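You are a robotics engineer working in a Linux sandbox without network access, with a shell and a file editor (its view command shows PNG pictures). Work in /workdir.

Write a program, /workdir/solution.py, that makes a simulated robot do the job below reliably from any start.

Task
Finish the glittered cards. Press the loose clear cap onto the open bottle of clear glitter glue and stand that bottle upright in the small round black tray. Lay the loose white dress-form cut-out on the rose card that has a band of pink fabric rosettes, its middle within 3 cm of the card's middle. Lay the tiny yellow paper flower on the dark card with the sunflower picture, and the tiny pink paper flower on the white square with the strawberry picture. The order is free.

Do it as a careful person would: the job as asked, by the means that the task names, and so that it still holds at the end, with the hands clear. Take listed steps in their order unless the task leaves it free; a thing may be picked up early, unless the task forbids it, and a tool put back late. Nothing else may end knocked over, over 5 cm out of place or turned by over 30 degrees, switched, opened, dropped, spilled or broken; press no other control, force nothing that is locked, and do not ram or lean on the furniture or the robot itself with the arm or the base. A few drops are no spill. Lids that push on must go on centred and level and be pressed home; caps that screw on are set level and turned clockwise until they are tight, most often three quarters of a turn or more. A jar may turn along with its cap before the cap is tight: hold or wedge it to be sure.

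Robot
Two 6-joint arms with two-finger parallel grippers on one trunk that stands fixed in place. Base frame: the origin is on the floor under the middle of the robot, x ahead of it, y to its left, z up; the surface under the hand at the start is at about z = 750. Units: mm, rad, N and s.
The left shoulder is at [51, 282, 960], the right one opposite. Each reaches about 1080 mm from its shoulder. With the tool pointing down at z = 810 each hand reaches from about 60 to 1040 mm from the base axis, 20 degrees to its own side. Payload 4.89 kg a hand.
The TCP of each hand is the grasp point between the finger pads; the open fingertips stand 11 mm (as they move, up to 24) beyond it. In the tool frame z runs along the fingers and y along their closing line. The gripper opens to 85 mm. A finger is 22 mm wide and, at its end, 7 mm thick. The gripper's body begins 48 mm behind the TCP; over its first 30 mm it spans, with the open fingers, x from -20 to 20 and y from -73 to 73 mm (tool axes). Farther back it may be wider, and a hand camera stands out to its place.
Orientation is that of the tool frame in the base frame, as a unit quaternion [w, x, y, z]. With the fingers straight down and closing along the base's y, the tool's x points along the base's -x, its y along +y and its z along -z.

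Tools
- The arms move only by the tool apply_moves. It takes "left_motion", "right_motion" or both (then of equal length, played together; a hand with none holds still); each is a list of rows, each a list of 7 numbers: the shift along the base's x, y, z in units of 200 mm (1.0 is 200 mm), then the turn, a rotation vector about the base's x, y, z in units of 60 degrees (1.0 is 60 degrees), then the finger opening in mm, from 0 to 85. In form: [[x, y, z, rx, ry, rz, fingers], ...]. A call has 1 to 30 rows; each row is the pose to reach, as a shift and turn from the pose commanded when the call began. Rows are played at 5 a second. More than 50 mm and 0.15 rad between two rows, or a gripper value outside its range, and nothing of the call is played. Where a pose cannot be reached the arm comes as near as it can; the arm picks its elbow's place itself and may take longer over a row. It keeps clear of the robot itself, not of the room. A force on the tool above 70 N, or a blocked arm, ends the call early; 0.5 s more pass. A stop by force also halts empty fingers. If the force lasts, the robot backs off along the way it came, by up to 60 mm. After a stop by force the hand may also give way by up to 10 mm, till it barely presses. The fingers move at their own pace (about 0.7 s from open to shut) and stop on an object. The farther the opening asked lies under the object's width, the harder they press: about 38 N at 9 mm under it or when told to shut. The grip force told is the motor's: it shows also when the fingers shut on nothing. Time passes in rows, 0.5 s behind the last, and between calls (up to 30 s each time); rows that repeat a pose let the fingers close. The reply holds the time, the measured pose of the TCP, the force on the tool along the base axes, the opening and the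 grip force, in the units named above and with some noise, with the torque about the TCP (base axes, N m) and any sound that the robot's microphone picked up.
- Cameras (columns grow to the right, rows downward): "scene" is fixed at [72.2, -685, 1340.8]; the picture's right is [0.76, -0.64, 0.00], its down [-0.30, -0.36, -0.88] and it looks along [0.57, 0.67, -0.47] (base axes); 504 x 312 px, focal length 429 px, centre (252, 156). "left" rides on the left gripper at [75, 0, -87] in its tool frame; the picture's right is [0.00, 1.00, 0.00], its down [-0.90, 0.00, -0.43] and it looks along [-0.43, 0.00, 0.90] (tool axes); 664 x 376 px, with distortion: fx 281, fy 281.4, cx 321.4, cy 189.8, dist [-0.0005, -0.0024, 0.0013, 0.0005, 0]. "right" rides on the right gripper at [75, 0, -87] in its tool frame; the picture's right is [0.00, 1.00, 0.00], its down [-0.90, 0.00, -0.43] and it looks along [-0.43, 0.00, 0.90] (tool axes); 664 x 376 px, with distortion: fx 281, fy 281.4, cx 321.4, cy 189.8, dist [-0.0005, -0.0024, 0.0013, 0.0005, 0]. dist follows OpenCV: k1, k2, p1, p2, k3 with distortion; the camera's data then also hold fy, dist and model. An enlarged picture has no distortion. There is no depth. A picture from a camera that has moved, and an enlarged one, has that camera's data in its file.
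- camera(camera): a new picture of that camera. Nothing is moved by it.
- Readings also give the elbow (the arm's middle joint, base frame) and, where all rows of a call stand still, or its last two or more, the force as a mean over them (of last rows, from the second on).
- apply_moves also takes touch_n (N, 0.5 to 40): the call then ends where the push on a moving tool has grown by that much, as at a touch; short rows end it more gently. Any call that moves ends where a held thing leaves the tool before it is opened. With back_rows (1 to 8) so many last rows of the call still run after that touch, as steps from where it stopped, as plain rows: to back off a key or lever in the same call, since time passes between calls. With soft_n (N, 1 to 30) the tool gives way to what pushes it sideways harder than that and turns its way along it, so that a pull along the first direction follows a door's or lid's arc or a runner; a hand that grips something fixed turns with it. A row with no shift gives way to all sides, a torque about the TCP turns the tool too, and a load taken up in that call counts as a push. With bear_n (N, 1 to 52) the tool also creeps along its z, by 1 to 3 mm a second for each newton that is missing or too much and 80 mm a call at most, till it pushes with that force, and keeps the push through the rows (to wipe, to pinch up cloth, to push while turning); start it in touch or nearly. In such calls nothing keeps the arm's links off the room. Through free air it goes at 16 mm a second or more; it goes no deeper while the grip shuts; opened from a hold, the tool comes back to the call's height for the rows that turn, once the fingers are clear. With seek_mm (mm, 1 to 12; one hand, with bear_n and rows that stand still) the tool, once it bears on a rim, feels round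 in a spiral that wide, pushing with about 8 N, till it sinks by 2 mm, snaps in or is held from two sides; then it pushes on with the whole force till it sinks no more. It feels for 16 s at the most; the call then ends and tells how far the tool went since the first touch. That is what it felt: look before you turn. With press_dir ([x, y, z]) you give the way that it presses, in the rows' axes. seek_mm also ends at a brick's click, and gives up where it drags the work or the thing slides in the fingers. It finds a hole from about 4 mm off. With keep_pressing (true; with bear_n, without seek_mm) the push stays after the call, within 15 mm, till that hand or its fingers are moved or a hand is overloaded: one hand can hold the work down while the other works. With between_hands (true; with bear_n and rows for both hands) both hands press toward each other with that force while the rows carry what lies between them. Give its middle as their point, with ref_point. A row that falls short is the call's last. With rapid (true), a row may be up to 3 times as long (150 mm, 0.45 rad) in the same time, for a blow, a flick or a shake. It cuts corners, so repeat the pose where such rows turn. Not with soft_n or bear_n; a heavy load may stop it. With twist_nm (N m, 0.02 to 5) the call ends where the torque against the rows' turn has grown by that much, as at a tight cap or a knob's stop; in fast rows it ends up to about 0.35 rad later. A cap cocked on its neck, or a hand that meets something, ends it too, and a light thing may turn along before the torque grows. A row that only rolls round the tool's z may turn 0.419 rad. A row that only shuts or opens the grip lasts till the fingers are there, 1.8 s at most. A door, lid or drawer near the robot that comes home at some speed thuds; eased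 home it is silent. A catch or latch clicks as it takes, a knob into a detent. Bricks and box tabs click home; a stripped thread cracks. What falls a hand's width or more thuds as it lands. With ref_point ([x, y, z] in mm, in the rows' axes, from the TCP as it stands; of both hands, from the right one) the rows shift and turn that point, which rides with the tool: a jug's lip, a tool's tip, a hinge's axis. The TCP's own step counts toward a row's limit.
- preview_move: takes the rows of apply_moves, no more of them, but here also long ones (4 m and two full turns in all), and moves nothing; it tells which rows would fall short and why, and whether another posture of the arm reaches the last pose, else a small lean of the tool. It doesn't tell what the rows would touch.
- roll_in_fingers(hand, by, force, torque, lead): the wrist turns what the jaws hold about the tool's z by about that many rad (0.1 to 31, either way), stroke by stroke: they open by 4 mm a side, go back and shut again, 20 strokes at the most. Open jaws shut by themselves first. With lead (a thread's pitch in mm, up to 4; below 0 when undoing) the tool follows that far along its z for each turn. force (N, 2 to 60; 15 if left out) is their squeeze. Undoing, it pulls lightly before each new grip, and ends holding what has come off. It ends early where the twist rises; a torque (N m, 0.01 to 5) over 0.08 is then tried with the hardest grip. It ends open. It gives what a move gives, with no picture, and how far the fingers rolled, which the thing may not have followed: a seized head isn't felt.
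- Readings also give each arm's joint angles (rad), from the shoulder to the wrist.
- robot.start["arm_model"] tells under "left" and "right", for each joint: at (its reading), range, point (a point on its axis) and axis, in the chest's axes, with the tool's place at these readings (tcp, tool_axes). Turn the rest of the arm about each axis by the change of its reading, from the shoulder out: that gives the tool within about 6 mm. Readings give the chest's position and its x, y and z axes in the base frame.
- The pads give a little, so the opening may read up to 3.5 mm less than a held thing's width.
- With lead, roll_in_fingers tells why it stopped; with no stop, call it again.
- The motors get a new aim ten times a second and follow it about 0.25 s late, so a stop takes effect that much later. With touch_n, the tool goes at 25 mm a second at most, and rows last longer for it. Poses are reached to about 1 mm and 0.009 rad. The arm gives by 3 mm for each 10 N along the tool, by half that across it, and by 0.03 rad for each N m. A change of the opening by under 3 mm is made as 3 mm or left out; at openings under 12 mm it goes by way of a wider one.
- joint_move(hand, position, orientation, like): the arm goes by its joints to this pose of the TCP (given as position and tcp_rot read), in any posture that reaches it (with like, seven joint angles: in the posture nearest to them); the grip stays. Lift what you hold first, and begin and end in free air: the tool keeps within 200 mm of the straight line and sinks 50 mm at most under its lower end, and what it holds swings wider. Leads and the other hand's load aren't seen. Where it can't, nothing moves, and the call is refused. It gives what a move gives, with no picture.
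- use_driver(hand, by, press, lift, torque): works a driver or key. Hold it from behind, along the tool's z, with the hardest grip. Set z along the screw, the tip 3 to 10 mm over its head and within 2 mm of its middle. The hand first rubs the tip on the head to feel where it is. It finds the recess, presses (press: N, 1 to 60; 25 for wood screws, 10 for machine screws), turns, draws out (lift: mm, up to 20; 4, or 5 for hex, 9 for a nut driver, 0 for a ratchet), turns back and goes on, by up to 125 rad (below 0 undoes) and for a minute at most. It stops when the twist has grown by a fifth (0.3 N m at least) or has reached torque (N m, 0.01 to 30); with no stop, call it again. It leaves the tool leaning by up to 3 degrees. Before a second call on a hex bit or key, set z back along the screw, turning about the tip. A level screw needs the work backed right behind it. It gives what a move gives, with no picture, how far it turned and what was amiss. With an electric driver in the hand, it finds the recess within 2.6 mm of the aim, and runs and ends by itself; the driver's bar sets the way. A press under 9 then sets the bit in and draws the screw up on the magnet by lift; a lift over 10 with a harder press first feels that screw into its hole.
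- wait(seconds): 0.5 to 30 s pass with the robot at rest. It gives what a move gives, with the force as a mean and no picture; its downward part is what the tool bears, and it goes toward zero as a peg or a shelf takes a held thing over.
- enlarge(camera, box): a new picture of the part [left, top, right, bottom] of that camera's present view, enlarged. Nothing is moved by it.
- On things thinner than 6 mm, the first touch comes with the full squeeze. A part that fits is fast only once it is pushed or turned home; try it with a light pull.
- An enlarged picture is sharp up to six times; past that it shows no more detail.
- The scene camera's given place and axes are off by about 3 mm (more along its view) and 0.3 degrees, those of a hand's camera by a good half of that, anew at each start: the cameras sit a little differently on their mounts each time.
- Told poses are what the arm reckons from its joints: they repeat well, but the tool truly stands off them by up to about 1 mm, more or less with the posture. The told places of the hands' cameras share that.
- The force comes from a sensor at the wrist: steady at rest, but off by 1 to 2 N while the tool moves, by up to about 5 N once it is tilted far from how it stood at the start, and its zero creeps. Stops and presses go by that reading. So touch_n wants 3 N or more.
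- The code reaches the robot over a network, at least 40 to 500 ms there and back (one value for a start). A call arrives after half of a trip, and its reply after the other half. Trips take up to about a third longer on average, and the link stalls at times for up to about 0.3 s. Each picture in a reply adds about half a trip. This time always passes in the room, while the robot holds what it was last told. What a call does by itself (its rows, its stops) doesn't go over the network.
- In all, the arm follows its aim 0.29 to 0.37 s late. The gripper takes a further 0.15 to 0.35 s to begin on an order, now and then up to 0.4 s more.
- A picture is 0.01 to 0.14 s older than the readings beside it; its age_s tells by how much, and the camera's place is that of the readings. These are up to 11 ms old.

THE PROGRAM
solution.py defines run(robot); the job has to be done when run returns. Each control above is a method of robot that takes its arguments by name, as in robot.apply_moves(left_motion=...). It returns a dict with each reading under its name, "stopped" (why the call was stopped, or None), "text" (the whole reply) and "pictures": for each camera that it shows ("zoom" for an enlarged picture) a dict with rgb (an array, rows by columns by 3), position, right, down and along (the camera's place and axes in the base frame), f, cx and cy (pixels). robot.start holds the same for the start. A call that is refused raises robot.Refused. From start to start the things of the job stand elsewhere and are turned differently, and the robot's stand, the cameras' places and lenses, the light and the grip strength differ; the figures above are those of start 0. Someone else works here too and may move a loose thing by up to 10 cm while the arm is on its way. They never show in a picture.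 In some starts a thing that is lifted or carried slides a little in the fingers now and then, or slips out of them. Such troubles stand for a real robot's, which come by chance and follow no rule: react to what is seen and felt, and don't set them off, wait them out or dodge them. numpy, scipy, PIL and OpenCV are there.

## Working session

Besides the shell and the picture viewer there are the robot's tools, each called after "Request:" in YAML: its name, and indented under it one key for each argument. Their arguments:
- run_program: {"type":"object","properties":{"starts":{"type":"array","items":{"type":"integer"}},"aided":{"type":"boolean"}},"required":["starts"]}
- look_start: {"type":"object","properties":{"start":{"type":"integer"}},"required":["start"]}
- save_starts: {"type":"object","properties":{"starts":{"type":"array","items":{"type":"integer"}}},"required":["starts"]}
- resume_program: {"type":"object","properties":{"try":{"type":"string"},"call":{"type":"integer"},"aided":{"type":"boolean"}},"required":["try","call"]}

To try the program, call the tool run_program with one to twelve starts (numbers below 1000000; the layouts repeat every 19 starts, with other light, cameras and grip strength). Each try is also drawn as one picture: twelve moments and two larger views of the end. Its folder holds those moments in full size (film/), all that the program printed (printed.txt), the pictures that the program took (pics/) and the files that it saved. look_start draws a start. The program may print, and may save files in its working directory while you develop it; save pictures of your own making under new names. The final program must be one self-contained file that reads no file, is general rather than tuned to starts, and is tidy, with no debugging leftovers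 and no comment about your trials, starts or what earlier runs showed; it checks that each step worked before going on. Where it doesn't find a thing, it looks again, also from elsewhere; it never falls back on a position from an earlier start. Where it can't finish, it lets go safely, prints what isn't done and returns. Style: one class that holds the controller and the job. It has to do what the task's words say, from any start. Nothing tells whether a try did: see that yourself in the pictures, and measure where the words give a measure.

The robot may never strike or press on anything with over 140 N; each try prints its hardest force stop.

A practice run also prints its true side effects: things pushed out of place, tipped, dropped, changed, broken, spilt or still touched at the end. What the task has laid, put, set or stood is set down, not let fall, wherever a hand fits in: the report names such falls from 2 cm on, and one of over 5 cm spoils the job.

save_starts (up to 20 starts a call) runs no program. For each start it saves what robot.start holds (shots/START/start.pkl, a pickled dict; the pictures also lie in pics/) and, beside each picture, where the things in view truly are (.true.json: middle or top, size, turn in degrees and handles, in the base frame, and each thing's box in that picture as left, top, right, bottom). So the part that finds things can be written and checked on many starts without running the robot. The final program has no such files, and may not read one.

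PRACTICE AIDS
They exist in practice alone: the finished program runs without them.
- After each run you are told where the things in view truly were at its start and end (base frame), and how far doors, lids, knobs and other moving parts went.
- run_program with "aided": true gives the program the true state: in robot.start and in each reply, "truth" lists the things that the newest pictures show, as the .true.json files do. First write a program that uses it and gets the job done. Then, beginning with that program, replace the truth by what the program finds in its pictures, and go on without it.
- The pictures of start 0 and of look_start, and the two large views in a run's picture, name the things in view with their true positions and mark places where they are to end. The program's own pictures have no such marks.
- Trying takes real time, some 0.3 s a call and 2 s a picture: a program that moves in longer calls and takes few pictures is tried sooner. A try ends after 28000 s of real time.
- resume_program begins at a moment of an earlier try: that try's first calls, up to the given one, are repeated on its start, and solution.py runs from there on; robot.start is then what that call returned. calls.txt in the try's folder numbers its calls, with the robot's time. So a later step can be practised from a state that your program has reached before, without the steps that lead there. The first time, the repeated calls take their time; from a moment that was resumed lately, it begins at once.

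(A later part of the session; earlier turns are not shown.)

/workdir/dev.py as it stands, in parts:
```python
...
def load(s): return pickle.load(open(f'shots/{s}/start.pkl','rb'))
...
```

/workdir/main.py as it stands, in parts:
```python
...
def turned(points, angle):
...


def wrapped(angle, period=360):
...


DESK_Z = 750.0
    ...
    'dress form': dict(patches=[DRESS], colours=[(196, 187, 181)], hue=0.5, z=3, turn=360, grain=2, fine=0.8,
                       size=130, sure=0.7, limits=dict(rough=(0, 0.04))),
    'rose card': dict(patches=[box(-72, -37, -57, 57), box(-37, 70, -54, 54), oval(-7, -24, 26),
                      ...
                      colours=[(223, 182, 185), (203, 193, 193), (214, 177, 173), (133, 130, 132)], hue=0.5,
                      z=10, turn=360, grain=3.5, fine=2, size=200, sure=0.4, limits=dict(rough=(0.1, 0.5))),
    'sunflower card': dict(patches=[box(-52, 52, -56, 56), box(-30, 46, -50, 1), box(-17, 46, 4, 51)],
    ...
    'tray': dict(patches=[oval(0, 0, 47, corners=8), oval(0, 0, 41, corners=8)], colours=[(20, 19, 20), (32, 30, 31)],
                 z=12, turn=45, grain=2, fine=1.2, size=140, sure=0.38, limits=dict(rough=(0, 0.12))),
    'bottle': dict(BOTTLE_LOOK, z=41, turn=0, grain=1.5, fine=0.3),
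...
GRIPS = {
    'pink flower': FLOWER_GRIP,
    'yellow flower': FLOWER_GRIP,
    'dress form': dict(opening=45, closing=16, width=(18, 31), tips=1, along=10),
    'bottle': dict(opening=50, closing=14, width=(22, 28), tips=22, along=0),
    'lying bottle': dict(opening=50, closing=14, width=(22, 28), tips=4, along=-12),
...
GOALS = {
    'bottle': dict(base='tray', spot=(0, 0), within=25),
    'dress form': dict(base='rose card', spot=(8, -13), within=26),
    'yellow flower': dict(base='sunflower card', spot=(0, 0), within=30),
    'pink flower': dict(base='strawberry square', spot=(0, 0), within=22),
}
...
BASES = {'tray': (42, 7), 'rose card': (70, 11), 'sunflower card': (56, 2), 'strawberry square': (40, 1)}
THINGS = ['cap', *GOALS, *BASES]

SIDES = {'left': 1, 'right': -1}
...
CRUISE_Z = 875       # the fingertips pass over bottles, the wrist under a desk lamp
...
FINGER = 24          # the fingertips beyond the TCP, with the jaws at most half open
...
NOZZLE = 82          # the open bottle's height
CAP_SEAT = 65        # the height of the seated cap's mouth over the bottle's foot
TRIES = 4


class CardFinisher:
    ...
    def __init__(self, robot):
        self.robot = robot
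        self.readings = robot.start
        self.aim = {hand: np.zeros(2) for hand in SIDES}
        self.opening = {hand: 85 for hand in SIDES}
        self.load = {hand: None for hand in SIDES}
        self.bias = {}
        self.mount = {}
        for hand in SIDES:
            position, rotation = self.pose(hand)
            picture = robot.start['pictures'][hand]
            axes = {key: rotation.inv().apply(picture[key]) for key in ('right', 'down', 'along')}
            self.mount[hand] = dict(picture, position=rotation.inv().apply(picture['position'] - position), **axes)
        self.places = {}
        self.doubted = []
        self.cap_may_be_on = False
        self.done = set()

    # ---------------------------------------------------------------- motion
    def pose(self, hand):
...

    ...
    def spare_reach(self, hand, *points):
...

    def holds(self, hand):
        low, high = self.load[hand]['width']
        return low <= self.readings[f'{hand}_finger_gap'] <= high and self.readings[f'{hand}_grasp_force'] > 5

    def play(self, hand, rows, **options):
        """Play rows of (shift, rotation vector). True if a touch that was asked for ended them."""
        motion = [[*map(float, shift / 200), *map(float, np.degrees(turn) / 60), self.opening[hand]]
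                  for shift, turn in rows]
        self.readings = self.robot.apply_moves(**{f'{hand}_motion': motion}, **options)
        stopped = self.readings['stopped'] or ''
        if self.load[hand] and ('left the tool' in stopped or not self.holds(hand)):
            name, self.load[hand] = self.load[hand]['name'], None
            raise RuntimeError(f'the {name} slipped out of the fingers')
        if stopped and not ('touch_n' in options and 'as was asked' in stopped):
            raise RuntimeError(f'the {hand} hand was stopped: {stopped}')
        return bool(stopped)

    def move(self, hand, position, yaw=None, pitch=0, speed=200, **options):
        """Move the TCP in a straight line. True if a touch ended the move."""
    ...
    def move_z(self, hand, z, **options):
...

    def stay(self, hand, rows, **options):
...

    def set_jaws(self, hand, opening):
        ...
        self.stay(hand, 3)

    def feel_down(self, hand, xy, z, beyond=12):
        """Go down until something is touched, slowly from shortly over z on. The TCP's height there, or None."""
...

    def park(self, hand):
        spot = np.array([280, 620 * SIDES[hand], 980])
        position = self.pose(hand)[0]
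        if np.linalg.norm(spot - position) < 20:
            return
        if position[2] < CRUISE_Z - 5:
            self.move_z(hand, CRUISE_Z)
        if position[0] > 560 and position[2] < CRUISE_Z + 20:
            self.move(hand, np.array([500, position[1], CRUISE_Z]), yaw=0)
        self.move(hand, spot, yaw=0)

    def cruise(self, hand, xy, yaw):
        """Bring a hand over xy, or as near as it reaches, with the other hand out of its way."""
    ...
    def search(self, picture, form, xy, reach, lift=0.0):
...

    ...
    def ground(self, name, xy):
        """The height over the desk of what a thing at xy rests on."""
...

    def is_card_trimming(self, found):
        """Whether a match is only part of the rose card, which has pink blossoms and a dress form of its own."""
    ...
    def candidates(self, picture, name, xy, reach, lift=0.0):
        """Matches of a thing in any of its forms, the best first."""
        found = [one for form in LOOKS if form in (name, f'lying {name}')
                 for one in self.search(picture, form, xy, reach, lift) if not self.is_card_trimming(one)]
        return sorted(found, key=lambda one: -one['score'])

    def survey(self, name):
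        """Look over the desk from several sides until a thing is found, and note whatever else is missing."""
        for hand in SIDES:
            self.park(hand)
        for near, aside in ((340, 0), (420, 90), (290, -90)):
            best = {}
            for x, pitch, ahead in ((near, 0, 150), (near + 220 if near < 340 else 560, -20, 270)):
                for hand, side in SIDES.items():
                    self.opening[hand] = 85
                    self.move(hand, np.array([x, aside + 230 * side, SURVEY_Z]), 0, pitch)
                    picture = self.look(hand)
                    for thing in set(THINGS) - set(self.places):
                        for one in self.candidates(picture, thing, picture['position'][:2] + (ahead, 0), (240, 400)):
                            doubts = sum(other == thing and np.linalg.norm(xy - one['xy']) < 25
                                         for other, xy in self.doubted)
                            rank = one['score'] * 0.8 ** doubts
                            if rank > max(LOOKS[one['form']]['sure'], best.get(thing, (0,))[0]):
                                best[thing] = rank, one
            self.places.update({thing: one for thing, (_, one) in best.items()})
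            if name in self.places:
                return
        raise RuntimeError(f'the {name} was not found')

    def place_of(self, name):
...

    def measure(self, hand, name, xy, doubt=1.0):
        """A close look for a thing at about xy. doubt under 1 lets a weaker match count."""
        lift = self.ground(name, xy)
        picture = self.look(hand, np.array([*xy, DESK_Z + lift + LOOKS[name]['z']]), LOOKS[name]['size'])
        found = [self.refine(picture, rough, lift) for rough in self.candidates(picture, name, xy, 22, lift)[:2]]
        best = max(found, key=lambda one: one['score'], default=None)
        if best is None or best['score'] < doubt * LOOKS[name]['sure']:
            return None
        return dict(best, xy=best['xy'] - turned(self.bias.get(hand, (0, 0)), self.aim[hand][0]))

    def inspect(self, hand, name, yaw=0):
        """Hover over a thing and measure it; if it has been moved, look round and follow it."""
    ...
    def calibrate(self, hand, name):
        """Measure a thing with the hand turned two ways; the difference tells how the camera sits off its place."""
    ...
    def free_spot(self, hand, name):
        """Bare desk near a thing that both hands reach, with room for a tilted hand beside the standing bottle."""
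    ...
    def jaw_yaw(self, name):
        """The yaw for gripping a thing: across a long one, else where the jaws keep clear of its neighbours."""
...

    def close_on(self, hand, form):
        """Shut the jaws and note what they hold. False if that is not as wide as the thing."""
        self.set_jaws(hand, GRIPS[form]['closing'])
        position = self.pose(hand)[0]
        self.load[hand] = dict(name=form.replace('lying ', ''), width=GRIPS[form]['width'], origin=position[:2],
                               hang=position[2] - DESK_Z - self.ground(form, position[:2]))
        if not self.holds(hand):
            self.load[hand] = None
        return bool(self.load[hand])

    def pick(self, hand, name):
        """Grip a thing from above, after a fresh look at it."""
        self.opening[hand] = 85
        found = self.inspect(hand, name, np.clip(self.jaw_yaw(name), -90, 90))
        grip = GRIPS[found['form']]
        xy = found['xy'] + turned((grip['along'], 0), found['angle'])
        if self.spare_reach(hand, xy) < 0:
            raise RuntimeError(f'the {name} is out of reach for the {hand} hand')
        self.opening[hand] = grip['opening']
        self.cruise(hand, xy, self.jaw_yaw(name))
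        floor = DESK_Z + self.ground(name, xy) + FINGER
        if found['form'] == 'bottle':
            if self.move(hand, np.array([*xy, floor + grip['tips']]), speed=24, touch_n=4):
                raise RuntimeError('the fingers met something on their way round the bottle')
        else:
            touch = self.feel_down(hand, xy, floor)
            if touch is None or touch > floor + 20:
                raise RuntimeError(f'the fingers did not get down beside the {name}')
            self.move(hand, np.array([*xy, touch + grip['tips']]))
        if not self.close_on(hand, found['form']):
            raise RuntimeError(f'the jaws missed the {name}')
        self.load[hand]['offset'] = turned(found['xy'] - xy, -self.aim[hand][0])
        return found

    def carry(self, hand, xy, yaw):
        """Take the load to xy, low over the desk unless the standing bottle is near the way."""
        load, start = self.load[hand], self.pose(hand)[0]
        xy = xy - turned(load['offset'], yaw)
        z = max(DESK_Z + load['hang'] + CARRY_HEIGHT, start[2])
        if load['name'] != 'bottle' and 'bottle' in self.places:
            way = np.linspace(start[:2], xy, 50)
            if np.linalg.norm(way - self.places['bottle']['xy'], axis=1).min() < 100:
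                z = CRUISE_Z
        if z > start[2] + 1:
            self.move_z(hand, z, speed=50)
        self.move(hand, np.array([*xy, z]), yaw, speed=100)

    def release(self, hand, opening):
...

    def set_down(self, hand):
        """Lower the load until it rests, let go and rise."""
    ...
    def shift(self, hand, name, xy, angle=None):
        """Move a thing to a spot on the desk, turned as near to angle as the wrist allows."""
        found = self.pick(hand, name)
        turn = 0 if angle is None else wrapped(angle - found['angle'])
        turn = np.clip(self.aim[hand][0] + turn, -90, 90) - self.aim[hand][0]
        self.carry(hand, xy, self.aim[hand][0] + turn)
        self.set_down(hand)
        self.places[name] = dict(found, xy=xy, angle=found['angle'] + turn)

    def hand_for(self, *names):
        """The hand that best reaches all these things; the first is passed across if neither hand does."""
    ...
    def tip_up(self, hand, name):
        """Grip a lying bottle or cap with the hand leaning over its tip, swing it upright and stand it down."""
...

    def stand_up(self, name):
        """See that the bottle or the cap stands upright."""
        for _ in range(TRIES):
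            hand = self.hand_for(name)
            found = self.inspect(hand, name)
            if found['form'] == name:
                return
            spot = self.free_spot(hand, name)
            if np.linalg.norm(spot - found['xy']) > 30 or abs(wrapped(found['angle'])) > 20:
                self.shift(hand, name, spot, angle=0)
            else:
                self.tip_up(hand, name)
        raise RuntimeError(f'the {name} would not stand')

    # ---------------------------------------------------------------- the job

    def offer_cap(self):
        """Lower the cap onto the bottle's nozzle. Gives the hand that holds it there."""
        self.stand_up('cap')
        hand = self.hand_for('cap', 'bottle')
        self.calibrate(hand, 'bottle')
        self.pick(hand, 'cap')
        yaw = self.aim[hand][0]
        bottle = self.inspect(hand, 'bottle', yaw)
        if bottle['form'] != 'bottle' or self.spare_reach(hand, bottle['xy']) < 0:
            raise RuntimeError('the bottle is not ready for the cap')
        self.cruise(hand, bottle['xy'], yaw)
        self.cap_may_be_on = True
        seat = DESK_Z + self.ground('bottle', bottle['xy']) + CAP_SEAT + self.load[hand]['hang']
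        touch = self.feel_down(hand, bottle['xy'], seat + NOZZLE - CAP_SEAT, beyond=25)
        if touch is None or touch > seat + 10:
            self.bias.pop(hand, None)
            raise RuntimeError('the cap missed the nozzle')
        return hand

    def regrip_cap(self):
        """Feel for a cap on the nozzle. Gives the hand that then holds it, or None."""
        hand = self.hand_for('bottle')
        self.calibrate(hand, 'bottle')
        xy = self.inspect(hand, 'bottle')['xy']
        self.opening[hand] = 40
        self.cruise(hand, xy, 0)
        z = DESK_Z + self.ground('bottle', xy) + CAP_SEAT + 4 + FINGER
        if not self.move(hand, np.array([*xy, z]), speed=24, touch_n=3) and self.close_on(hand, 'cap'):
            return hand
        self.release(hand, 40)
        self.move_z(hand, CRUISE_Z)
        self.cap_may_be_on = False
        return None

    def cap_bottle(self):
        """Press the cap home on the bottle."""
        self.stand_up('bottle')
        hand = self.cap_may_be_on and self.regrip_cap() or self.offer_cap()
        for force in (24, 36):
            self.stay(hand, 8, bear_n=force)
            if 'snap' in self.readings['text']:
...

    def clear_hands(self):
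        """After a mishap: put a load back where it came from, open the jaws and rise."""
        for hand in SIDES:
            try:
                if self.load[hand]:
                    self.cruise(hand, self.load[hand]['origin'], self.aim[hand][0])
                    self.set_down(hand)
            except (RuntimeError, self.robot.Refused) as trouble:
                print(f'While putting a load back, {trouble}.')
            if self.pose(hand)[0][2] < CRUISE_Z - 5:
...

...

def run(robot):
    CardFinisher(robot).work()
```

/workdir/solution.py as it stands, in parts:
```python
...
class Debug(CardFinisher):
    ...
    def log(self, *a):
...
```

```bash
cd /workdir && python3 - <<'E'
s=open('main.py').read()
def rep(a,b,n=1):
    global s
    assert s.count(a)>=1,a
    s=s.replace(a,b)
def block(start,end,new):
    global s
    a=s.index(start);b=s.index(end,a)
    s=s[:a]+new+s[b:]
rep("size=130, sure=0.7, limits=dict(rough=(0, 0.04))","size=130, sure=0.78, limits=dict(rough=(0, 0.04))")
rep("size=200, sure=0.4,","size=200, sure=0.5,")
rep("size=140, sure=0.38,","size=140, sure=0.42,")
rep("def measure(self, hand, name, xy, doubt=1.0):","def measure(self, hand, name, xy, doubt=0.75):")
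rep('''"""A close look for a thing at about xy. doubt under 1 lets a weaker match count."""''','''"""A close look for a thing that is expected at about xy; so a match counts from doubt times its sure score."""''')
rep("TRIES = 4\n","NEAREST_X = 235      # things are sought from here on, clear of the robot's own stand\nTRIES = 4            # of a look or a part of a step\nSTEP_TRIES = 10\n")
block("    def holds(self, hand):","    def play(","")
rep("""        if self.load[hand] and ('left the tool' in stopped or not self.holds(hand)):
            name, self.load[hand] = self.load[hand]['name'], None
""","""        if self.load[hand] and ('left the tool' in stopped or self.readings[f'{hand}_grasp_force'] < 3):
            name, self.load[hand] = self.load[hand]['name'], None
            self.places[name] = dict(self.places[name], xy=self.pose(hand)[0][:2])
""")
rep("""        if position[0] > 560 and position[2] < CRUISE_Z + 20:
            self.move(hand, np.array([500, position[1], CRUISE_Z]), yaw=0)
""","""        if position[2] < CRUISE_Z + 20:
            self.move(hand, np.array([430, position[1], CRUISE_Z]), yaw=0)
""")
rep("""for one in self.search(picture, form, xy, reach, lift) if not self.is_card_trimming(one)]""",
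"""for one in self.search(picture, form, xy, reach, lift)
                 if one['xy'][0] > NEAREST_X and not self.is_card_trimming(one)]""")
rep("for thing in set(THINGS) - set(self.places):","for thing in set(THINGS) - set(self.places) - self.done:")
rep("""        for near, aside in ((340, 0), (420, 90), (290, -90)):
""","""        for near, far, aside in ((340, 560, 0), (420, 540, 90), (290, 510, -90)):
""")
rep("((near, 0, 150), (near + 220 if near < 340 else 560, -20, 270))","((near, 0, 150), (far, -20, 270))")
block("    def close_on(","    def carry(",'''    def close_on(self, hand, form):
        """Shut the jaws and note what they hold. False if that is not as wide as the thing."""
        self.set_jaws(hand, GRIPS[form]['closing'])
        low, high = GRIPS[form]['width']
        if not low <= self.readings[f'{hand}_finger_gap'] <= high or self.readings[f'{hand}_grasp_force'] < 5:
            return False
        position = self.pose(hand)[0]
        self.load[hand] = dict(name=form.replace('lying ', ''), origin=position[:2], offset=np.zeros(2),
                               hang=position[2] - DESK_Z - self.ground(form, position[:2]))
        return True

    def pick(self, hand, name, upright=True):
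        """Grip a thing from above, after a fresh look at it."""
        self.opening[hand] = 85
        found = self.inspect(hand, name, np.clip(self.jaw_yaw(name), -90, 90))
        if upright and found['form'] != name:
            raise RuntimeError(f'the {name} has fallen over')
        grip = GRIPS[found['form']]
        xy = found['xy'] + turned((grip['along'], 0), found['angle'])
        if self.spare_reach(hand, xy) < 0:
            raise RuntimeError(f'the {name} is out of reach for the {hand} hand')
        self.opening[hand] = grip['opening']
        self.cruise(hand, xy, self.jaw_yaw(name))
        floor = DESK_Z + self.ground(name, xy) + FINGER
        if found['form'] == 'bottle':
            if self.move(hand, np.array([*xy, floor + grip['tips']]), speed=24, touch_n=4):
                raise RuntimeError('the fingers met something on their way round the bottle')
        else:
            touch = self.feel_down(hand, xy, floor)
            if touch is None or touch > floor + 20:
                raise RuntimeError(f'the fingers did not get down beside the {name}')
            self.move(hand, np.array([*xy, touch + grip['tips']]))
        if not self.close_on(hand, found['form']):
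            raise RuntimeError(f'the jaws missed the {name}')
        self.load[hand]['offset'] = turned(found['xy'] - xy, -self.aim[hand][0])
        return found

''')
rep("""        found = self.pick(hand, name)
        turn = 0 if""","""        found = self.pick(hand, name, upright=False)
        turn = 0 if""")
block("    def stand_up(","    # ---------------------------------------------------------------- the job",'''    def stand_up(self, name):
        """Set the bottle or the cap upright if it was last seen lying."""
        for _ in range(TRIES):
            hand = self.hand_for(name)
            if self.places[name]['form'] == name or self.inspect(hand, name)['form'] == name:
                return
            found, spot = self.places[name], self.free_spot(hand, name)
            if np.linalg.norm(spot - found['xy']) > 30 or abs(wrapped(found['angle'])) > 20:
                self.shift(hand, name, spot, angle=0)
            else:
                self.tip_up(hand, name)
        raise RuntimeError(f'the {name} would not stand')

''')
block("    def offer_cap(","def run(robot)",'''    def offer_cap(self):
        """Lower the cap onto the bottle's nozzle. Gives the hand that holds it there."""
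        self.snapped = self.cap_may_be_on = False
        self.stand_up('cap')
        hand = self.hand_for('cap', 'bottle')
        self.calibrate(hand, 'bottle')
        self.pick(hand, 'cap')
        yaw = self.aim[hand][0]
        bottle = self.inspect(hand, 'bottle', yaw)
        if bottle['form'] != 'bottle' or self.spare_reach(hand, bottle['xy']) < 0:
            raise RuntimeError('the bottle is not ready for the cap')
        self.cap_may_be_on = True
        self.cruise(hand, bottle['xy'], yaw)
        seat = DESK_Z + self.ground('bottle', bottle['xy']) + CAP_SEAT + self.load[hand]['hang']
        touch = self.feel_down(hand, bottle['xy'], seat + NOZZLE - CAP_SEAT, beyond=25)
        if touch is None or touch > seat + 10:
            self.cap_may_be_on = False
            self.bias.pop(hand, None)
            raise RuntimeError('the cap missed the nozzle')
        return hand

    def regrip_cap(self):
        """Feel for a cap on the nozzle. Gives the hand that then holds it, or None."""
        hand = self.hand_for('bottle')
        self.calibrate(hand, 'bottle')
        bottle = self.inspect(hand, 'bottle')
        if bottle['form'] != 'bottle':
            raise RuntimeError('the bottle has fallen over')
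        self.opening[hand] = 40
        self.cruise(hand, bottle['xy'], 0)
        z = DESK_Z + self.ground('bottle', bottle['xy']) + CAP_SEAT + 4 + FINGER
        if not self.move(hand, np.array([*bottle['xy'], z]), speed=24, touch_n=3) and self.close_on(hand, 'cap'):
            self.places['cap'] = dict(bottle, form='cap')
            return hand
        self.release(hand, 40)
        self.move_z(hand, CRUISE_Z)
        return None

    def cap_bottle(self):
        """Press the cap home on the bottle; the snap tells that it is."""
        self.stand_up('bottle')
        hand = self.cap_may_be_on and self.regrip_cap() or self.offer_cap()
        for force in (24, 36):
            self.stay(hand, 8, bear_n=force)
            self.snapped |= 'snap' in self.readings['text']
            if self.snapped:
                break
        self.move_z(hand, self.pose(hand)[0][2] + 0.35 * self.readings[f'{hand}_contact_force'][2], speed=20)
        self.release(hand, 36)
        del self.places['cap']
        self.move_z(hand, CRUISE_Z + 3, speed=50)
        if not self.snapped:
            raise RuntimeError('the cap did not snap home')

    def is_in_place(self, name):
        """Look whether a thing rests on its base, and stands if it is the bottle."""
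        goal = GOALS[name]
        hand = self.hand_for(goal['base'])
        self.opening[hand] = 85
        base = self.inspect(hand, goal['base'])
        found = self.measure(hand, name, self.places[name]['xy'], doubt=0.65)
        if found:
            self.places[name] = found
        return bool(found) and found['form'] == name and np.linalg.norm(found['xy'] - base['xy']) < goal['within']

    def deliver(self, name):
        """Take a thing to its base and set it down there, unless it is seen to be there."""
        goal = GOALS[name]
        if np.linalg.norm(self.place_of(name) - self.place_of(goal['base'])) < goal['within'] and self.is_in_place(name):
            return
        hand = self.hand_for(name, goal['base'])
        base = self.inspect(hand, goal['base'])
        found = self.pick(hand, name)
        for _ in range(TRIES):
            spot = base['xy'] + turned(goal['spot'], base['angle'])
            yaw = wrapped(base['angle'], 180) if name == 'dress form' else 0
            self.carry(hand, spot, yaw)
            seen = self.measure(hand, goal['base'], base['xy'])
            if seen and np.linalg.norm(seen['xy'] - base['xy']) < 8:
                break
            base = self.inspect(hand, goal['base'])
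        self.places[name] = dict(found, xy=spot, angle=yaw)
        self.set_down(hand)
        if not self.is_in_place(name):
            raise RuntimeError(f"the {name} is not seen on the {goal['base']}")

    def put_back(self, hand):
        """Set a load down where it came from."""
        if self.load[hand]:
            name, origin = self.load[hand]['name'], self.load[hand]['origin']
            self.cruise(hand, origin, self.aim[hand][0])
            self.set_down(hand)
            self.places[name] = dict(self.places[name], xy=origin)

    def let_go(self, hand):
        """Open the jaws and rise, if the hand is down among the things."""
        if self.pose(hand)[0][2] < CRUISE_Z - 5:
            self.release(hand, max(50, self.opening[hand]))
            self.move_z(hand, CRUISE_Z, speed=60)

    def attempt(self, action, *arguments):
        """Run an action and tell whether it went through."""
        try:
            action(*arguments)
            return True
        except (RuntimeError, self.robot.Refused) as trouble:
            print(f'Setback: {trouble}.')
            return False

    def work_through(self):
        """Do the steps that are open, each until it has worked or has been tried often enough."""
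        tries = dict.fromkeys(STEPS, 0)
        while True:
            steps = [name for name in STEPS if name not in self.done and tries[name] < STEP_TRIES
                     and (name != 'bottle' or 'cap' in self.done)]
            if not steps:
                return
            name = steps[0]
            tries[name] += 1
            if self.attempt(self.cap_bottle) if name == 'cap' else self.attempt(self.deliver, name):
                self.done.add(name)
                continue
            for hand in SIDES:
                self.attempt(self.put_back, hand)
                self.attempt(self.let_go, hand)
            if self.places.get('bottle', {}).get('form') == 'lying bottle':
                self.done -= {'cap', 'bottle'}

    def work(self):
        """Do the job, then go over it once more to see that everything has stayed in place."""
        self.work_through()
        self.done &= {'cap'}
        self.work_through()
        for hand in SIDES:
            self.attempt(self.park, hand)
        for name in STEPS:
            if name not in self.done:
                print(f"Not done: the {name} is not on the {GOALS[name]['base'] if name in GOALS else 'bottle'}.")


''')
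rep("THINGS = ['cap', *GOALS, *BASES]","STEPS = ['cap', *GOALS]\nTHINGS = [*STEPS, *BASES]")
rep("        self.cap_may_be_on = False\n        self.done = set()","        self.cap_may_be_on = False\n        self.snapped = False\n        self.done = set()")
open('main.py','w').write(s)
d=open('debug.txt').read()
d=d.replace("""    def clear_hands(self):
        self.log('TROUBLE', traceback.format_exc().strip().split('\\n')[-1]); super().clear_hands()
""","""    def attempt(self, action, *a):
        def act():
            try: action(*a)
            except Exception as e:
                self.log('TROUBLE', repr(e)); raise
        return super().attempt(act)
""")
open('debug.txt','w').write(d)
E
cat main.py debug.txt > solution.py; python3 -c "import solution"; cat > lg.sh <<'E'
#!/bin/bash
# short view of a debug log
grep -h "TROUBLE\|BIAS\|SPOT\|None$\|heard" runs/$1/log.txt | grep -v " look " | cut -c1-${2:-170}
E
chmod +x lg.sh
```

```text
(no output)
```

Request:
run_program:
  starts: [21,23,25,26,27,30]
  aided: true

```text
start 21: the program ran to its end; ended at 1034 s after 630 calls; force stops 0; side effects: none; picture: runs/008_start21/film.png
truly, at the start (base frame, mm): glitter glue bottle middle [372.0, -241.0, 791.0], turned -149.0 degrees; paint tray top [834.0, 167.0, 757.0], turned -90.0 degrees; chipboard dress form middle [488.0, 80.0, 752.0], turned -90.0 degrees; rose card middle [775.0, 28.0, 758.0], turned -74.0 degrees; paper flower middle [530.0, -20.0, 753.0], turned -90.0 degrees; sunflower card middle [708.0, -99.0, 751.0], turned -92.0 degrees; paper flower middle [430.0, -20.0, 753.0], turned -90.0 degrees; strawberry card topper middle [826.0, -184.0, 750.0], turned -100.0 degrees; paper pad middle [614.0, 246.0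, 752.0], turned -110.0 degrees; left trim rosette middle [711.0, 49.0, 760.0]; glitter glue cap middle [838.0, -325.0, 826.0], turned -102.0 degrees; glitter glue cap middle [850.0, -385.0, 826.0], turned -102.0 degrees; middle trim rosette middle [721.0, 13.0, 761.0]; card kit pack middle [662.0, 271.0, 756.0], turned -110.0 degrees; right trim rosette middle [733.0, -25.0, 762.0]; coloured pencil middle [728.0, -321.0, 753.0], turned -168.0 degrees
truly, at the end (base frame, mm): glitter glue bottle middle [833.0, 167.0, 798.0], turned -150.0 degrees; paint tray top [834.0, 167.0, 757.0], turned -90.0 degrees; chipboard dress form middle [786.0, 15.0, 762.0], turned -75.0 degrees; rose card middle [775.0, 28.0, 758.0], turned -74.0 degrees; paper flower middle [707.0, -101.0, 755.0], turned -90.0 degrees; sunflower card middle [708.0, -99.0, 751.0], turned -92.0 degrees; paper flower middle [826.0, -185.0, 754.0], turned -90.0 degrees; strawberry card topper middle [826.0, -184.0, 750.0], turned -100.0 degrees; chiffon ribbon middle [562.0, -598.0, 750.0], its own corners [[534.0, -486.0, 750.0], [534.0, -708.0, 751.0], [584.0, -711.0, 750.0], [584.0, -488.0, 750.0]], 100% lying open; felt wiper middle [575.0, -770.0, 765.0], turned -80.0 degrees; bead tub middle [580.0, 790.0, 778.0], turned -90.0 degrees; crumpled paper scrap middle [619.0, -700.0, 761.0]; card strip middle [605.0, 515.0, 750.0], turned -86.0 degrees; card blank middle [625.0, 660.0, 750.0], turned -4.0 degrees
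truly, parts that move: punch lever turns from 0 (shut) to 20 (open) degrees: -0 at the start, -0 to -0 on the way, -0 at the end; punch ram slides from 0 (shut) to 16 (open) mm: -0 at the start, -0 to -0 on the way, -0 at the end; control key slides from 0 (shut) to 3 (open) mm: -0 at the start, -0 to -0 on the way, -0 at the end; fn key slides from 0 (shut) to 3 (open) mm: -0 at the start, -0 to -0 on the way, -0 at the end; shift key slides from 0 (shut) to 3 (open) mm: -0 at the start, -0 to -0 on the way, -0 at the end; scale on key slides from 0 (shut) to 1 (open) mm: -0 at the start, -0 to -0 on the way, -0 at the end; caps lock key slides from 0 (shut) to 3 (open) mm: -0 at the start, -0 to -0 on the way, -0 at the end; front flap turns from 0 (shut) to 175 (open) degrees: -0 at the start, -0 to -0 on the way, -0 at the end
Setback: the tray is not where it was seen.
Setback: the tray was not found.
Setback: the tray was not found.
Setback: the tray was not found.
Setback: the tray was not found.
Setback: the tray was not found.
Setback: the tray was not found.
Setback: the tray was not found.
Setback: the tray was not found.
Setback: the tray was not found.
Setback: the tray was not found.
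Setback: the tray was not found.
Setback: the tray was not found.
Setback: the tray was not found.
Setback: the tray was not found.
Setback: the tray was not found.
Setback: the tray was not found.
Setback: the tray was not found.
Setback: the tray was not found.
Setback: the tray was not found.
Not done: the bottle is not on the tray.

start 23: the program ran to its end; ended at 955 s after 649 calls; force stops 0; side effects: none; picture: runs/008_start23/film.png
truly, at the start (base frame, mm): glitter glue bottle middle [322.0, -160.0, 791.0], turned 71.0 degrees; paint tray top [784.0, 167.0, 757.0], turned -90.0 degrees; chipboard dress form middle [438.0, 80.0, 752.0], turned -90.0 degrees; rose card middle [725.0, 28.0, 758.0], turned -74.0 degrees; paper flower middle [480.0, -20.0, 753.0], turned -90.0 degrees; sunflower card middle [658.0, -99.0, 751.0], turned -92.0 degrees; paper flower middle [380.0, -20.0, 753.0], turned -90.0 degrees; strawberry card topper middle [776.0, -184.0, 750.0], turned -100.0 degrees; old card front middle [605.0, -415.0, 750.0], turned -94.0 degrees; chiffon rosette middle [508.0, -331.0, 755.0]; blush rosette middle [722.0, 240.0, 786.0]; card kit pack middle [612.0, 271.0, 756.0], turned -109.0 degrees; paper pad middle [564.0, 246.0, 752.0], turned -109.0 degrees; coloured pencil middle [678.0, -321.0, 753.0], turned -168.0 degrees; chiffon rosette middle [517.0, -270.0, 755.0]; cream rosette middle [686.0, 273.0, 767.0]
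truly, at the end (base frame, mm): glitter glue bottle middle [782.0, 171.0, 798.0], turned 46.0 degrees; paint tray top [784.0, 167.0, 757.0], turned -90.0 degrees; chipboard dress form middle [733.0, 20.0, 762.0], turned -75.0 degrees; paper flower middle [659.0, -101.0, 755.0], turned -90.0 degrees; sunflower card middle [658.0, -99.0, 751.0], turned -91.0 degrees; paper flower middle [778.0, -185.0, 753.0], turned -140.0 degrees; strawberry card topper middle [776.0, -184.0, 750.0], turned -100.0 degrees; chiffon ribbon middle [512.0, -598.0, 750.0], its own corners [[484.0, -486.0, 750.0], [484.0, -708.0, 751.0], [534.0, -710.0, 750.0], [534.0, -488.0, 750.0]], 100% lying open; felt wiper middle [525.0, -770.0, 765.0], turned -80.0 degrees; bead tub middle [530.0, 790.0, 778.0], turned -90.0 degrees; crumpled paper scrap middle [569.0, -700.0, 761.0]; card strip middle [555.0, 515.0, 750.0], turned -86.0 degrees; card blank middle [575.0, 660.0, 750.0], turned -4.0 degrees; rubber stamp middle [630.0, -660.0, 763.0], turned -95.0 degrees; rubber stamp middle [620.0, -755.0, 763.0], turned -82.0 degrees; punch lever middle [618.0, 425.0, 806.0], turned to -0.0 degrees (shut 0.0, open 20.0)
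truly, parts that move: punch lever turns from 0 (shut) to 20 (open) degrees: -0 at the start, -0 to -0 on the way, -0 at the end; punch ram slides from 0 (shut) to 16 (open) mm: -0 at the start, -0 to -0 on the way, -0 at the end; control key slides from 0 (shut) to 3 (open) mm: -0 at the start, -0 to -0 on the way, -0 at the end; fn key slides from 0 (shut) to 3 (open) mm: -0 at the start, -0 to -0 on the way, -0 at the end; shift key slides from 0 (shut) to 3 (open) mm: -0 at the start, -0 to -0 on the way, -0 at the end; front flap turns from 0 (shut) to 175 (open) degrees: -0 at the start, -0 to -0 on the way, -0 at the end; scale tare key slides from 0 (shut) to 1 (open) mm: -0 at the start, -0 to -0 on the way, -0 at the end; space key slides from 0 (shut) to 3 (open) mm: -0 at the start, -0 to -0 on the way, -0 at the end
Setback: the bottle slipped out of the fingers.
Setback: the tray is not where it was seen.
Setback: the tray was not found.
Setback: the tray was not found.
Setback: the tray was not found.
Setback: the tray was not found.
Setback: the tray was not found.
Setback: the tray was not found.
Setback: the tray was not found.
Setback: the tray was not found.
Setback: the dress form slipped out of the fingers.
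Setback: the pink flower slipped out of the fingers.
Setback: the tray was not found.
Setback: the tray was not found.
Setback: the tray was not found.
Setback: the tray was not found.
Setback: the tray was not found.
Setback: the tray was not found.
Setback: the tray was not found.
Setback: the tray was not found.
Setback: the tray was not found.
Setback: the tray was not found.
Not done: the bottle is not on the tray.

start 25: the program ran to its end; ended at 1111 s after 623 calls; force stops 0; side effects: none; picture: runs/008_start25/film.png
truly, at the start (base frame, mm): glitter glue bottle middle [464.0, -351.0, 791.0], turned 151.0 degrees; paint tray top [784.0, 117.0, 757.0], turned -90.0 degrees; chipboard dress form middle [438.0, 30.0, 752.0], turned -90.0 degrees; rose card middle [725.0, -22.0, 758.0], turned -74.0 degrees; paper flower middle [480.0, -70.0, 753.0], turned -90.0 degrees; sunflower card middle [658.0, -149.0, 751.0], turned -92.0 degrees; paper flower middle [380.0, -70.0, 753.0], turned -90.0 degrees; strawberry card topper middle [776.0, -234.0, 750.0], turned -100.0 degrees; old card front middle [605.0, -465.0, 750.0], turned -94.0 degrees; glitter glue cap middle [800.0, -435.0, 826.0], turned -102.0 degrees; glitter glue cap middle [788.0, -375.0, 826.0], turned -102.0 degrees; chiffon rosette middle [508.0, -381.0, 755.0]; coloured pencil middle [678.0, -371.0, 753.0], turned -168.0 degrees; chiffon rosette middle [516.0, -320.0, 755.0]; card blank middle [670.0, -585.0, 750.0], turned -87.0 degrees; glitter glue bottle middle [800.0, -435.0, 791.0], turned -102.0 degrees
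truly, at the end (base frame, mm): glitter glue bottle middle [783.0, 117.0, 798.0], turned 152.0 degrees; paint tray top [784.0, 117.0, 757.0], turned -90.0 degrees; chipboard dress form middle [734.0, -34.0, 762.0], turned -75.0 degrees; rose card middle [726.0, -22.0, 758.0], turned -74.0 degrees; paper flower middle [657.0, -151.0, 755.0], turned -90.0 degrees; sunflower card middle [659.0, -149.0, 751.0], turned -92.0 degrees; paper flower middle [776.0, -233.0, 753.0], turned -90.0 degrees; strawberry card topper middle [776.0, -234.0, 750.0], turned -100.0 degrees; chiffon ribbon middle [512.0, -648.0, 750.0], its own corners [[484.0, -536.0, 750.0], [484.0, -758.0, 751.0], [534.0, -761.0, 750.0], [534.0, -538.0, 750.0]], 100% lying open; card blank middle [575.0, 610.0, 750.0], turned -4.0 degrees; felt wiper middle [525.0, -820.0, 765.0], turned -80.0 degrees; crumpled paper scrap middle [569.0, -750.0, 761.0]; card strip middle [555.0, 465.0, 750.0], turned -86.0 degrees; chiffon rosette middle [508.0, -381.0, 755.0]; rubber stamp middle [630.0, -710.0, 763.0], turned -95.0 degrees; old card front middle [605.0, -465.0, 750.0], turned -94.0 degrees
truly, parts that move: punch lever turns from 0 (shut) to 20 (open) degrees: -0 at the start, -0 to -0 on the way, -0 at the end; punch ram slides from 0 (shut) to 16 (open) mm: -0 at the start, -0 to -0 on the way, -0 at the end; control key slides from 0 (shut) to 3 (open) mm: -0 at the start, -0 to -0 on the way, -0 at the end; fn key slides from 0 (shut) to 3 (open) mm: -0 at the start, -0 to -0 on the way, -0 at the end; shift key slides from 0 (shut) to 3 (open) mm: -0 at the start, -0 to -0 on the way, -0 at the end; scale on key slides from 0 (shut) to 1 (open) mm: -0 at the start, -0 to -0 on the way, -0 at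 the end; front flap turns from 0 (shut) to 175 (open) degrees: -0 at the start, -0 to -0 on the way, -0 at the end; scale tare key slides from 0 (shut) to 1 (open) mm: -0 at the start, -0 to -0 on the way, -0 at the end
Setback: the tray is not where it was seen.
Setback: the tray was not found.
Setback: the tray was not found.
Setback: the tray was not found.
Setback: the tray was not found.
Setback: the tray was not found.
Setback: the tray was not found.
Setback: the tray was not found.
Setback: the tray was not found.
Setback: the tray was not found.
Setback: the tray was not found.
Setback: the tray was not found.
Setback: the tray was not found.
Setback: the tray was not found.
Setback: the tray was not found.
Setback: the tray was not found.
Setback: the tray was not found.
Setback: the tray was not found.
Setback: the tray was not found.
Setback: the tray was not found.
Not done: the bottle is not on the tray.

start 26: the program ran to its end; ended at 1084 s after 655 calls; force stops 0; side effects: none; picture: runs/008_start26/film.png
truly, at the start (base frame, mm): glitter glue bottle middle [376.0, -86.0, 791.0], turned 180.0 degrees; paint tray top [784.0, 167.0, 757.0], turned -90.0 degrees; chipboard dress form middle [438.0, 80.0, 752.0], turned -90.0 degrees; paper flower middle [480.0, -20.0, 753.0], turned -90.0 degrees; sunflower card middle [658.0, -99.0, 751.0], turned -92.0 degrees; paper flower middle [380.0, -20.0, 753.0], turned -90.0 degrees; strawberry card topper middle [776.0, -184.0, 750.0], turned -100.0 degrees; chiffon rosette middle [516.0, -270.0, 755.0]; chiffon rosette middle [508.0, -331.0, 755.0]; glitter glue cap middle [400.0, -200.0, 760.0], turned -90.0 degrees; paper pad middle [564.0, 246.0, 752.0], turned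 -110.0 degrees; coloured pencil middle [678.0, -321.0, 753.0], turned -168.0 degrees; left trim rosette middle [661.0, 49.0, 760.0]; old card front middle [605.0, -415.0, 750.0], turned -94.0 degrees; glitter glue cap middle [788.0, -325.0, 826.0], turned -102.0 degrees; card kit pack middle [612.0, 271.0, 756.0], turned -110.0 degrees
truly, at the end (base frame, mm): glitter glue bottle middle [782.0, 166.0, 798.0], turned -119.0 degrees; paint tray top [784.0, 167.0, 757.0], turned -90.0 degrees; chipboard dress form middle [735.0, 16.0, 762.0], turned -81.0 degrees; paper flower middle [657.0, -100.0, 755.0], turned -90.0 degrees; sunflower card middle [658.0, -99.0, 751.0], turned -91.0 degrees; paper flower middle [776.0, -184.0, 753.0], turned -90.0 degrees; strawberry card topper middle [776.0, -184.0, 750.0], turned -100.0 degrees; chiffon ribbon middle [512.0, -598.0, 750.0], its own corners [[484.0, -486.0, 750.0], [484.0, -708.0, 751.0], [534.0, -711.0, 750.0], [534.0, -488.0, 750.0]], 100% lying open; felt wiper middle [525.0, -770.0, 765.0], turned -80.0 degrees; crumpled paper scrap middle [569.0, -700.0, 761.0]; card strip middle [555.0, 515.0, 750.0], turned -86.0 degrees; card blank middle [575.0, 660.0, 750.0], turned -4.0 degrees; rubber stamp middle [630.0, -660.0, 763.0], turned -95.0 degrees; rubber stamp middle [620.0, -755.0, 763.0], turned -82.0 degrees; punch lever middle [618.0, 425.0, 806.0], turned to -0.0 degrees (shut 0.0, open 20.0); chiffon rosette middle [508.0, -331.0, 755.0]
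truly, parts that move: punch lever turns from 0 (shut) to 20 (open) degrees: -0 at the start, -0 to -0 on the way, -0 at the end; punch ram slides from 0 (shut) to 16 (open) mm: -0 at the start, -0 to -0 on the way, -0 at the end; front flap turns from 0 (shut) to 175 (open) degrees: -0 at the start, -0 to -0 on the way, -0 at the end; control key slides from 0 (shut) to 3 (open) mm: -0 at the start, -0 to -0 on the way, -0 at the end; fn key slides from 0 (shut) to 3 (open) mm: -0 at the start, -0 to -0 on the way, -0 at the end; shift key slides from 0 (shut) to 3 (open) mm: -0 at the start, -0 to -0 on the way, -0 at the end; scale on key slides from 0 (shut) to 1 (open) mm: -0 at the start, -0 to -0 on the way, -0 at the end; caps lock key slides from 0 (shut) to 3 (open) mm: -0 at the start, -0 to -0 on the way, -0 at the end
Setback: the tray is not where it was seen.
Setback: the tray was not found.
Setback: the tray was not found.
Setback: the tray was not found.
Setback: the tray was not found.
Setback: the tray was not found.
Setback: the tray was not found.
Setback: the tray was not found.
Setback: the tray was not found.
Setback: the tray was not found.
Setback: the dress form slipped out of the fingers.
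Setback: the tray was not found.
Setback: the tray was not found.
Setback: the tray was not found.
Setback: the tray was not found.
Setback: the tray was not found.
Setback: the tray was not found.
Setback: the tray was not found.
Setback: the tray was not found.
Setback: the tray was not found.
Setback: the tray was not found.
Not done: the bottle is not on the tray.

start 27: the program ran to its end; ended at 2036 s after 1092 calls; force stops 0; side effects: none; picture: runs/008_start27/film.png
truly, at the start (base frame, mm): glitter glue bottle middle [312.0, -228.0, 791.0], turned -91.0 degrees; paint tray top [834.0, 217.0, 757.0], turned -90.0 degrees; chipboard dress form middle [488.0, 130.0, 752.0], turned -90.0 degrees; paper flower middle [530.0, 30.0, 753.0], turned -90.0 degrees; sunflower card middle [708.0, -49.0, 751.0], turned -92.0 degrees; paper flower middle [430.0, 30.0, 753.0], turned -90.0 degrees; strawberry card topper middle [826.0, -134.0, 750.0], turned -100.0 degrees; chiffon rosette middle [566.0, -220.0, 755.0]; chiffon rosette middle [558.0, -281.0, 755.0]; glitter glue cap middle [450.0, -150.0, 760.0], turned -90.0 degrees; left trim rosette middle [711.0, 99.0, 760.0]; paper pad middle [614.0, 296.0, 752.0], turned -110.0 degrees; middle trim rosette middle [721.0, 63.0, 761.0]; old card front middle [655.0, -365.0, 750.0], turned -94.0 degrees; card kit pack middle [662.0, 321.0, 756.0], turned -110.0 degrees; right trim rosette middle [733.0, 25.0, 762.0]
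truly, at the end (base frame, mm): glitter glue bottle middle [833.0, 217.0, 798.0], turned -99.0 degrees; paint tray top [834.0, 217.0, 757.0], turned -90.0 degrees; chipboard dress form middle [708.0, 64.0, 767.0], turned -73.0 degrees; paper flower middle [708.0, -51.0, 755.0], turned -90.0 degrees; sunflower card middle [708.0, -50.0, 751.0], turned -92.0 degrees; paper flower middle [825.0, -134.0, 753.0], turned -90.0 degrees; strawberry card topper middle [826.0, -134.0, 750.0], turned -100.0 degrees; chiffon ribbon middle [562.0, -548.0, 750.0], its own corners [[534.0, -436.0, 750.0], [534.0, -658.0, 751.0], [584.0, -661.0, 750.0], [584.0, -438.0, 750.0]], 100% lying open; felt wiper middle [575.0, -720.0, 765.0], turned -80.0 degrees; card strip middle [605.0, 565.0, 750.0], turned -86.0 degrees; crumpled paper scrap middle [619.0, -650.0, 761.0]; card blank middle [625.0, 710.0, 750.0], turned -4.0 degrees; bead tub middle [580.0, 840.0, 778.0], turned -90.0 degrees; punch lever middle [668.0, 475.0, 806.0], turned to -0.0 degrees (shut 0.0, open 20.0)
truly, parts that move: punch lever turns from 0 (shut) to 20 (open) degrees: -0 at the start, -0 to -0 on the way, -0 at the end; punch ram slides from 0 (shut) to 16 (open) mm: -0 at the start, -0 to -0 on the way, -0 at the end; control key slides from 0 (shut) to 3 (open) mm: -0 at the start, -0 to -0 on the way, -0 at the end; fn key slides from 0 (shut) to 3 (open) mm: -0 at the start, -0 to -0 on the way, -0 at the end; shift key slides from 0 (shut) to 3 (open) mm: -0 at the start, -0 to -0 on the way, -0 at the end; scale on key slides from 0 (shut) to 1 (open) mm: -0 at the start, -0 to -0 on the way, -0 at the end; front flap turns from 0 (shut) to 175 (open) degrees: -0 at the start, -0 to -0 on the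 way, -0 at the end; scale tare key slides from 0 (shut) to 1 (open) mm: -0 at the start, -0 to -0 on the way, -0 at the end
Setback: the tray is not where it was seen.
Setback: the tray was not found.
Setback: the tray was not found.
Setback: the tray was not found.
Setback: the tray was not found.
Setback: the tray was not found.
Setback: the tray was not found.
Setback: the tray was not found.
Setback: the tray was not found.
Setback: the tray was not found.
Setback: the dress form slipped out of the fingers.
Setback: the dress form is not where it was seen.
Setback: the dress form was not found.
Setback: the dress form was not found.
Setback: the dress form was not found.
Setback: the dress form was not found.
Setback: the dress form was not found.
Setback: the dress form was not found.
Setback: the dress form was not found.
Setback: the dress form was not found.
Setback: the tray was not found.
Setback: the tray was not found.
Setback: the tray was not found.
Setback: the tray was not found.
Setback: the tray was not found.
Setback: the tray was not found.
Setback: the tray was not found.
Setback: the tray was not found.
Setback: the tray was not found.
Setback: the tray was not found.
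Setback: the dress form was not found.
Setback: the dress form was not found.
Setback: the dress form was not found.
Setback: the dress form was not found.
Setback: the dress form was not found.
Setback: the dress form was not found.
Setback: the dress form was not found.
Setback: the dress form was not found.
Setback: the dress form was not found.
Setback: the dress form was not found.
Not done: the bottle is not on the tray.
Not done: the dress form is not on the rose card.

start 30: the program ran to its end; ended at 938 s after 630 calls; force stops 0; side effects: none; picture: runs/008_start30/film.png
truly, at the start (base frame, mm): glitter glue bottle middle [349.0, -202.0, 791.0], turned 176.0 degrees; paint tray top [784.0, 267.0, 757.0], turned -90.0 degrees; chipboard dress form middle [438.0, 180.0, 752.0], turned -90.0 degrees; paper flower middle [480.0, 80.0, 753.0], turned -90.0 degrees; sunflower card middle [658.0, 1.0, 751.0], turned -92.0 degrees; strawberry card topper middle [776.0, -84.0, 750.0], turned -100.0 degrees; left trim rosette middle [661.0, 149.0, 760.0]; chiffon rosette middle [516.0, -170.0, 755.0]; paper pad middle [564.0, 346.0, 752.0], turned -110.0 degrees; middle trim rosette middle [671.0, 113.0, 761.0]; chiffon rosette middle [508.0, -231.0, 755.0]; blush rosette middle [722.0, 340.0, 786.0]; card kit pack middle [612.0, 371.0, 756.0], turned -110.0 degrees; chipboard tag middle [710.0, 276.0, 756.0], turned -90.0 degrees; powder jar lid middle [728.0, 330.0, 776.0], turned -90.0 degrees; chipboard ring middle [725.0, 263.0, 756.0], turned -90.0 degrees
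truly, at the end (base frame, mm): glitter glue bottle middle [782.0, 268.0, 798.0], turned 177.0 degrees; paint tray top [784.0, 267.0, 757.0], turned -90.0 degrees; chipboard dress form middle [735.0, 116.0, 762.0], turned -75.0 degrees; paper flower middle [659.0, -1.0, 755.0], turned -90.0 degrees; sunflower card middle [658.0, 1.0, 751.0], turned -92.0 degrees; paper flower middle [775.0, -86.0, 753.0], turned -90.0 degrees; strawberry card topper middle [776.0, -85.0, 750.0], turned -100.0 degrees; felt wiper middle [525.0, -670.0, 765.0], turned -80.0 degrees; chiffon ribbon middle [512.0, -498.0, 750.0], its own corners [[484.0, -386.0, 750.0], [484.0, -608.0, 751.0], [534.0, -611.0, 750.0], [534.0, -388.0, 750.0]], 100% lying open; crumpled paper scrap middle [569.0, -600.0, 761.0]; punch lever middle [618.0, 525.0, 806.0], turned to -0.0 degrees (shut 0.0, open 20.0); punch ram middle [615.0, 525.0, 786.0], slid to -0.0 (shut 0.0, open 16.0); rubber stamp middle [620.0, -655.0, 763.0], turned -82.0 degrees; circle punch middle [585.0, 505.0, 775.0], turned -90.0 degrees; rubber stamp middle [630.0, -560.0, 763.0], turned -95.0 degrees
truly, parts that move: punch lever turns from 0 (shut) to 20 (open) degrees: -0 at the start, -0 to -0 on the way, -0 at the end; punch ram slides from 0 (shut) to 16 (open) mm: -0 at the start, -0 to -0 on the way, -0 at the end; control key slides from 0 (shut) to 3 (open) mm: -0 at the start, -0 to -0 on the way, -0 at the end; shift key slides from 0 (shut) to 3 (open) mm: -0 at the start, -0 to -0 on the way, -0 at the end; fn key slides from 0 (shut) to 3 (open) mm: -0 at the start, -0 to -0 on the way, -0 at the end; caps lock key slides from 0 (shut) to 3 (open) mm: -0 at the start, -0 to -0 on the way, -0 at the end; scale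 on key slides from 0 (shut) to 1 (open) mm: -0 at the start, -0 to -0 on the way, -0 at the end; front flap turns from 0 (shut) to 175 (open) degrees: -0 at the start, -0 to -0 on the way, -0 at the end
Setback: the tray is not where it was seen.
Setback: the tray was not found.
Setback: the tray was not found.
Setback: the tray was not found.
Setback: the tray was not found.
Setback: the tray was not found.
Setback: the tray was not found.
Setback: the tray was not found.
Setback: the tray was not found.
Setback: the tray was not found.
Setback: the tray was not found.
Setback: the tray was not found.
Setback: the tray was not found.
Setback: the tray was not found.
Setback: the tray was not found.
Setback: the tray was not found.
Setback: the tray was not found.
Setback: the tray was not found.
Setback: the tray was not found.
Setback: the tray was not found.
Not done: the bottle is not on the tray.
```

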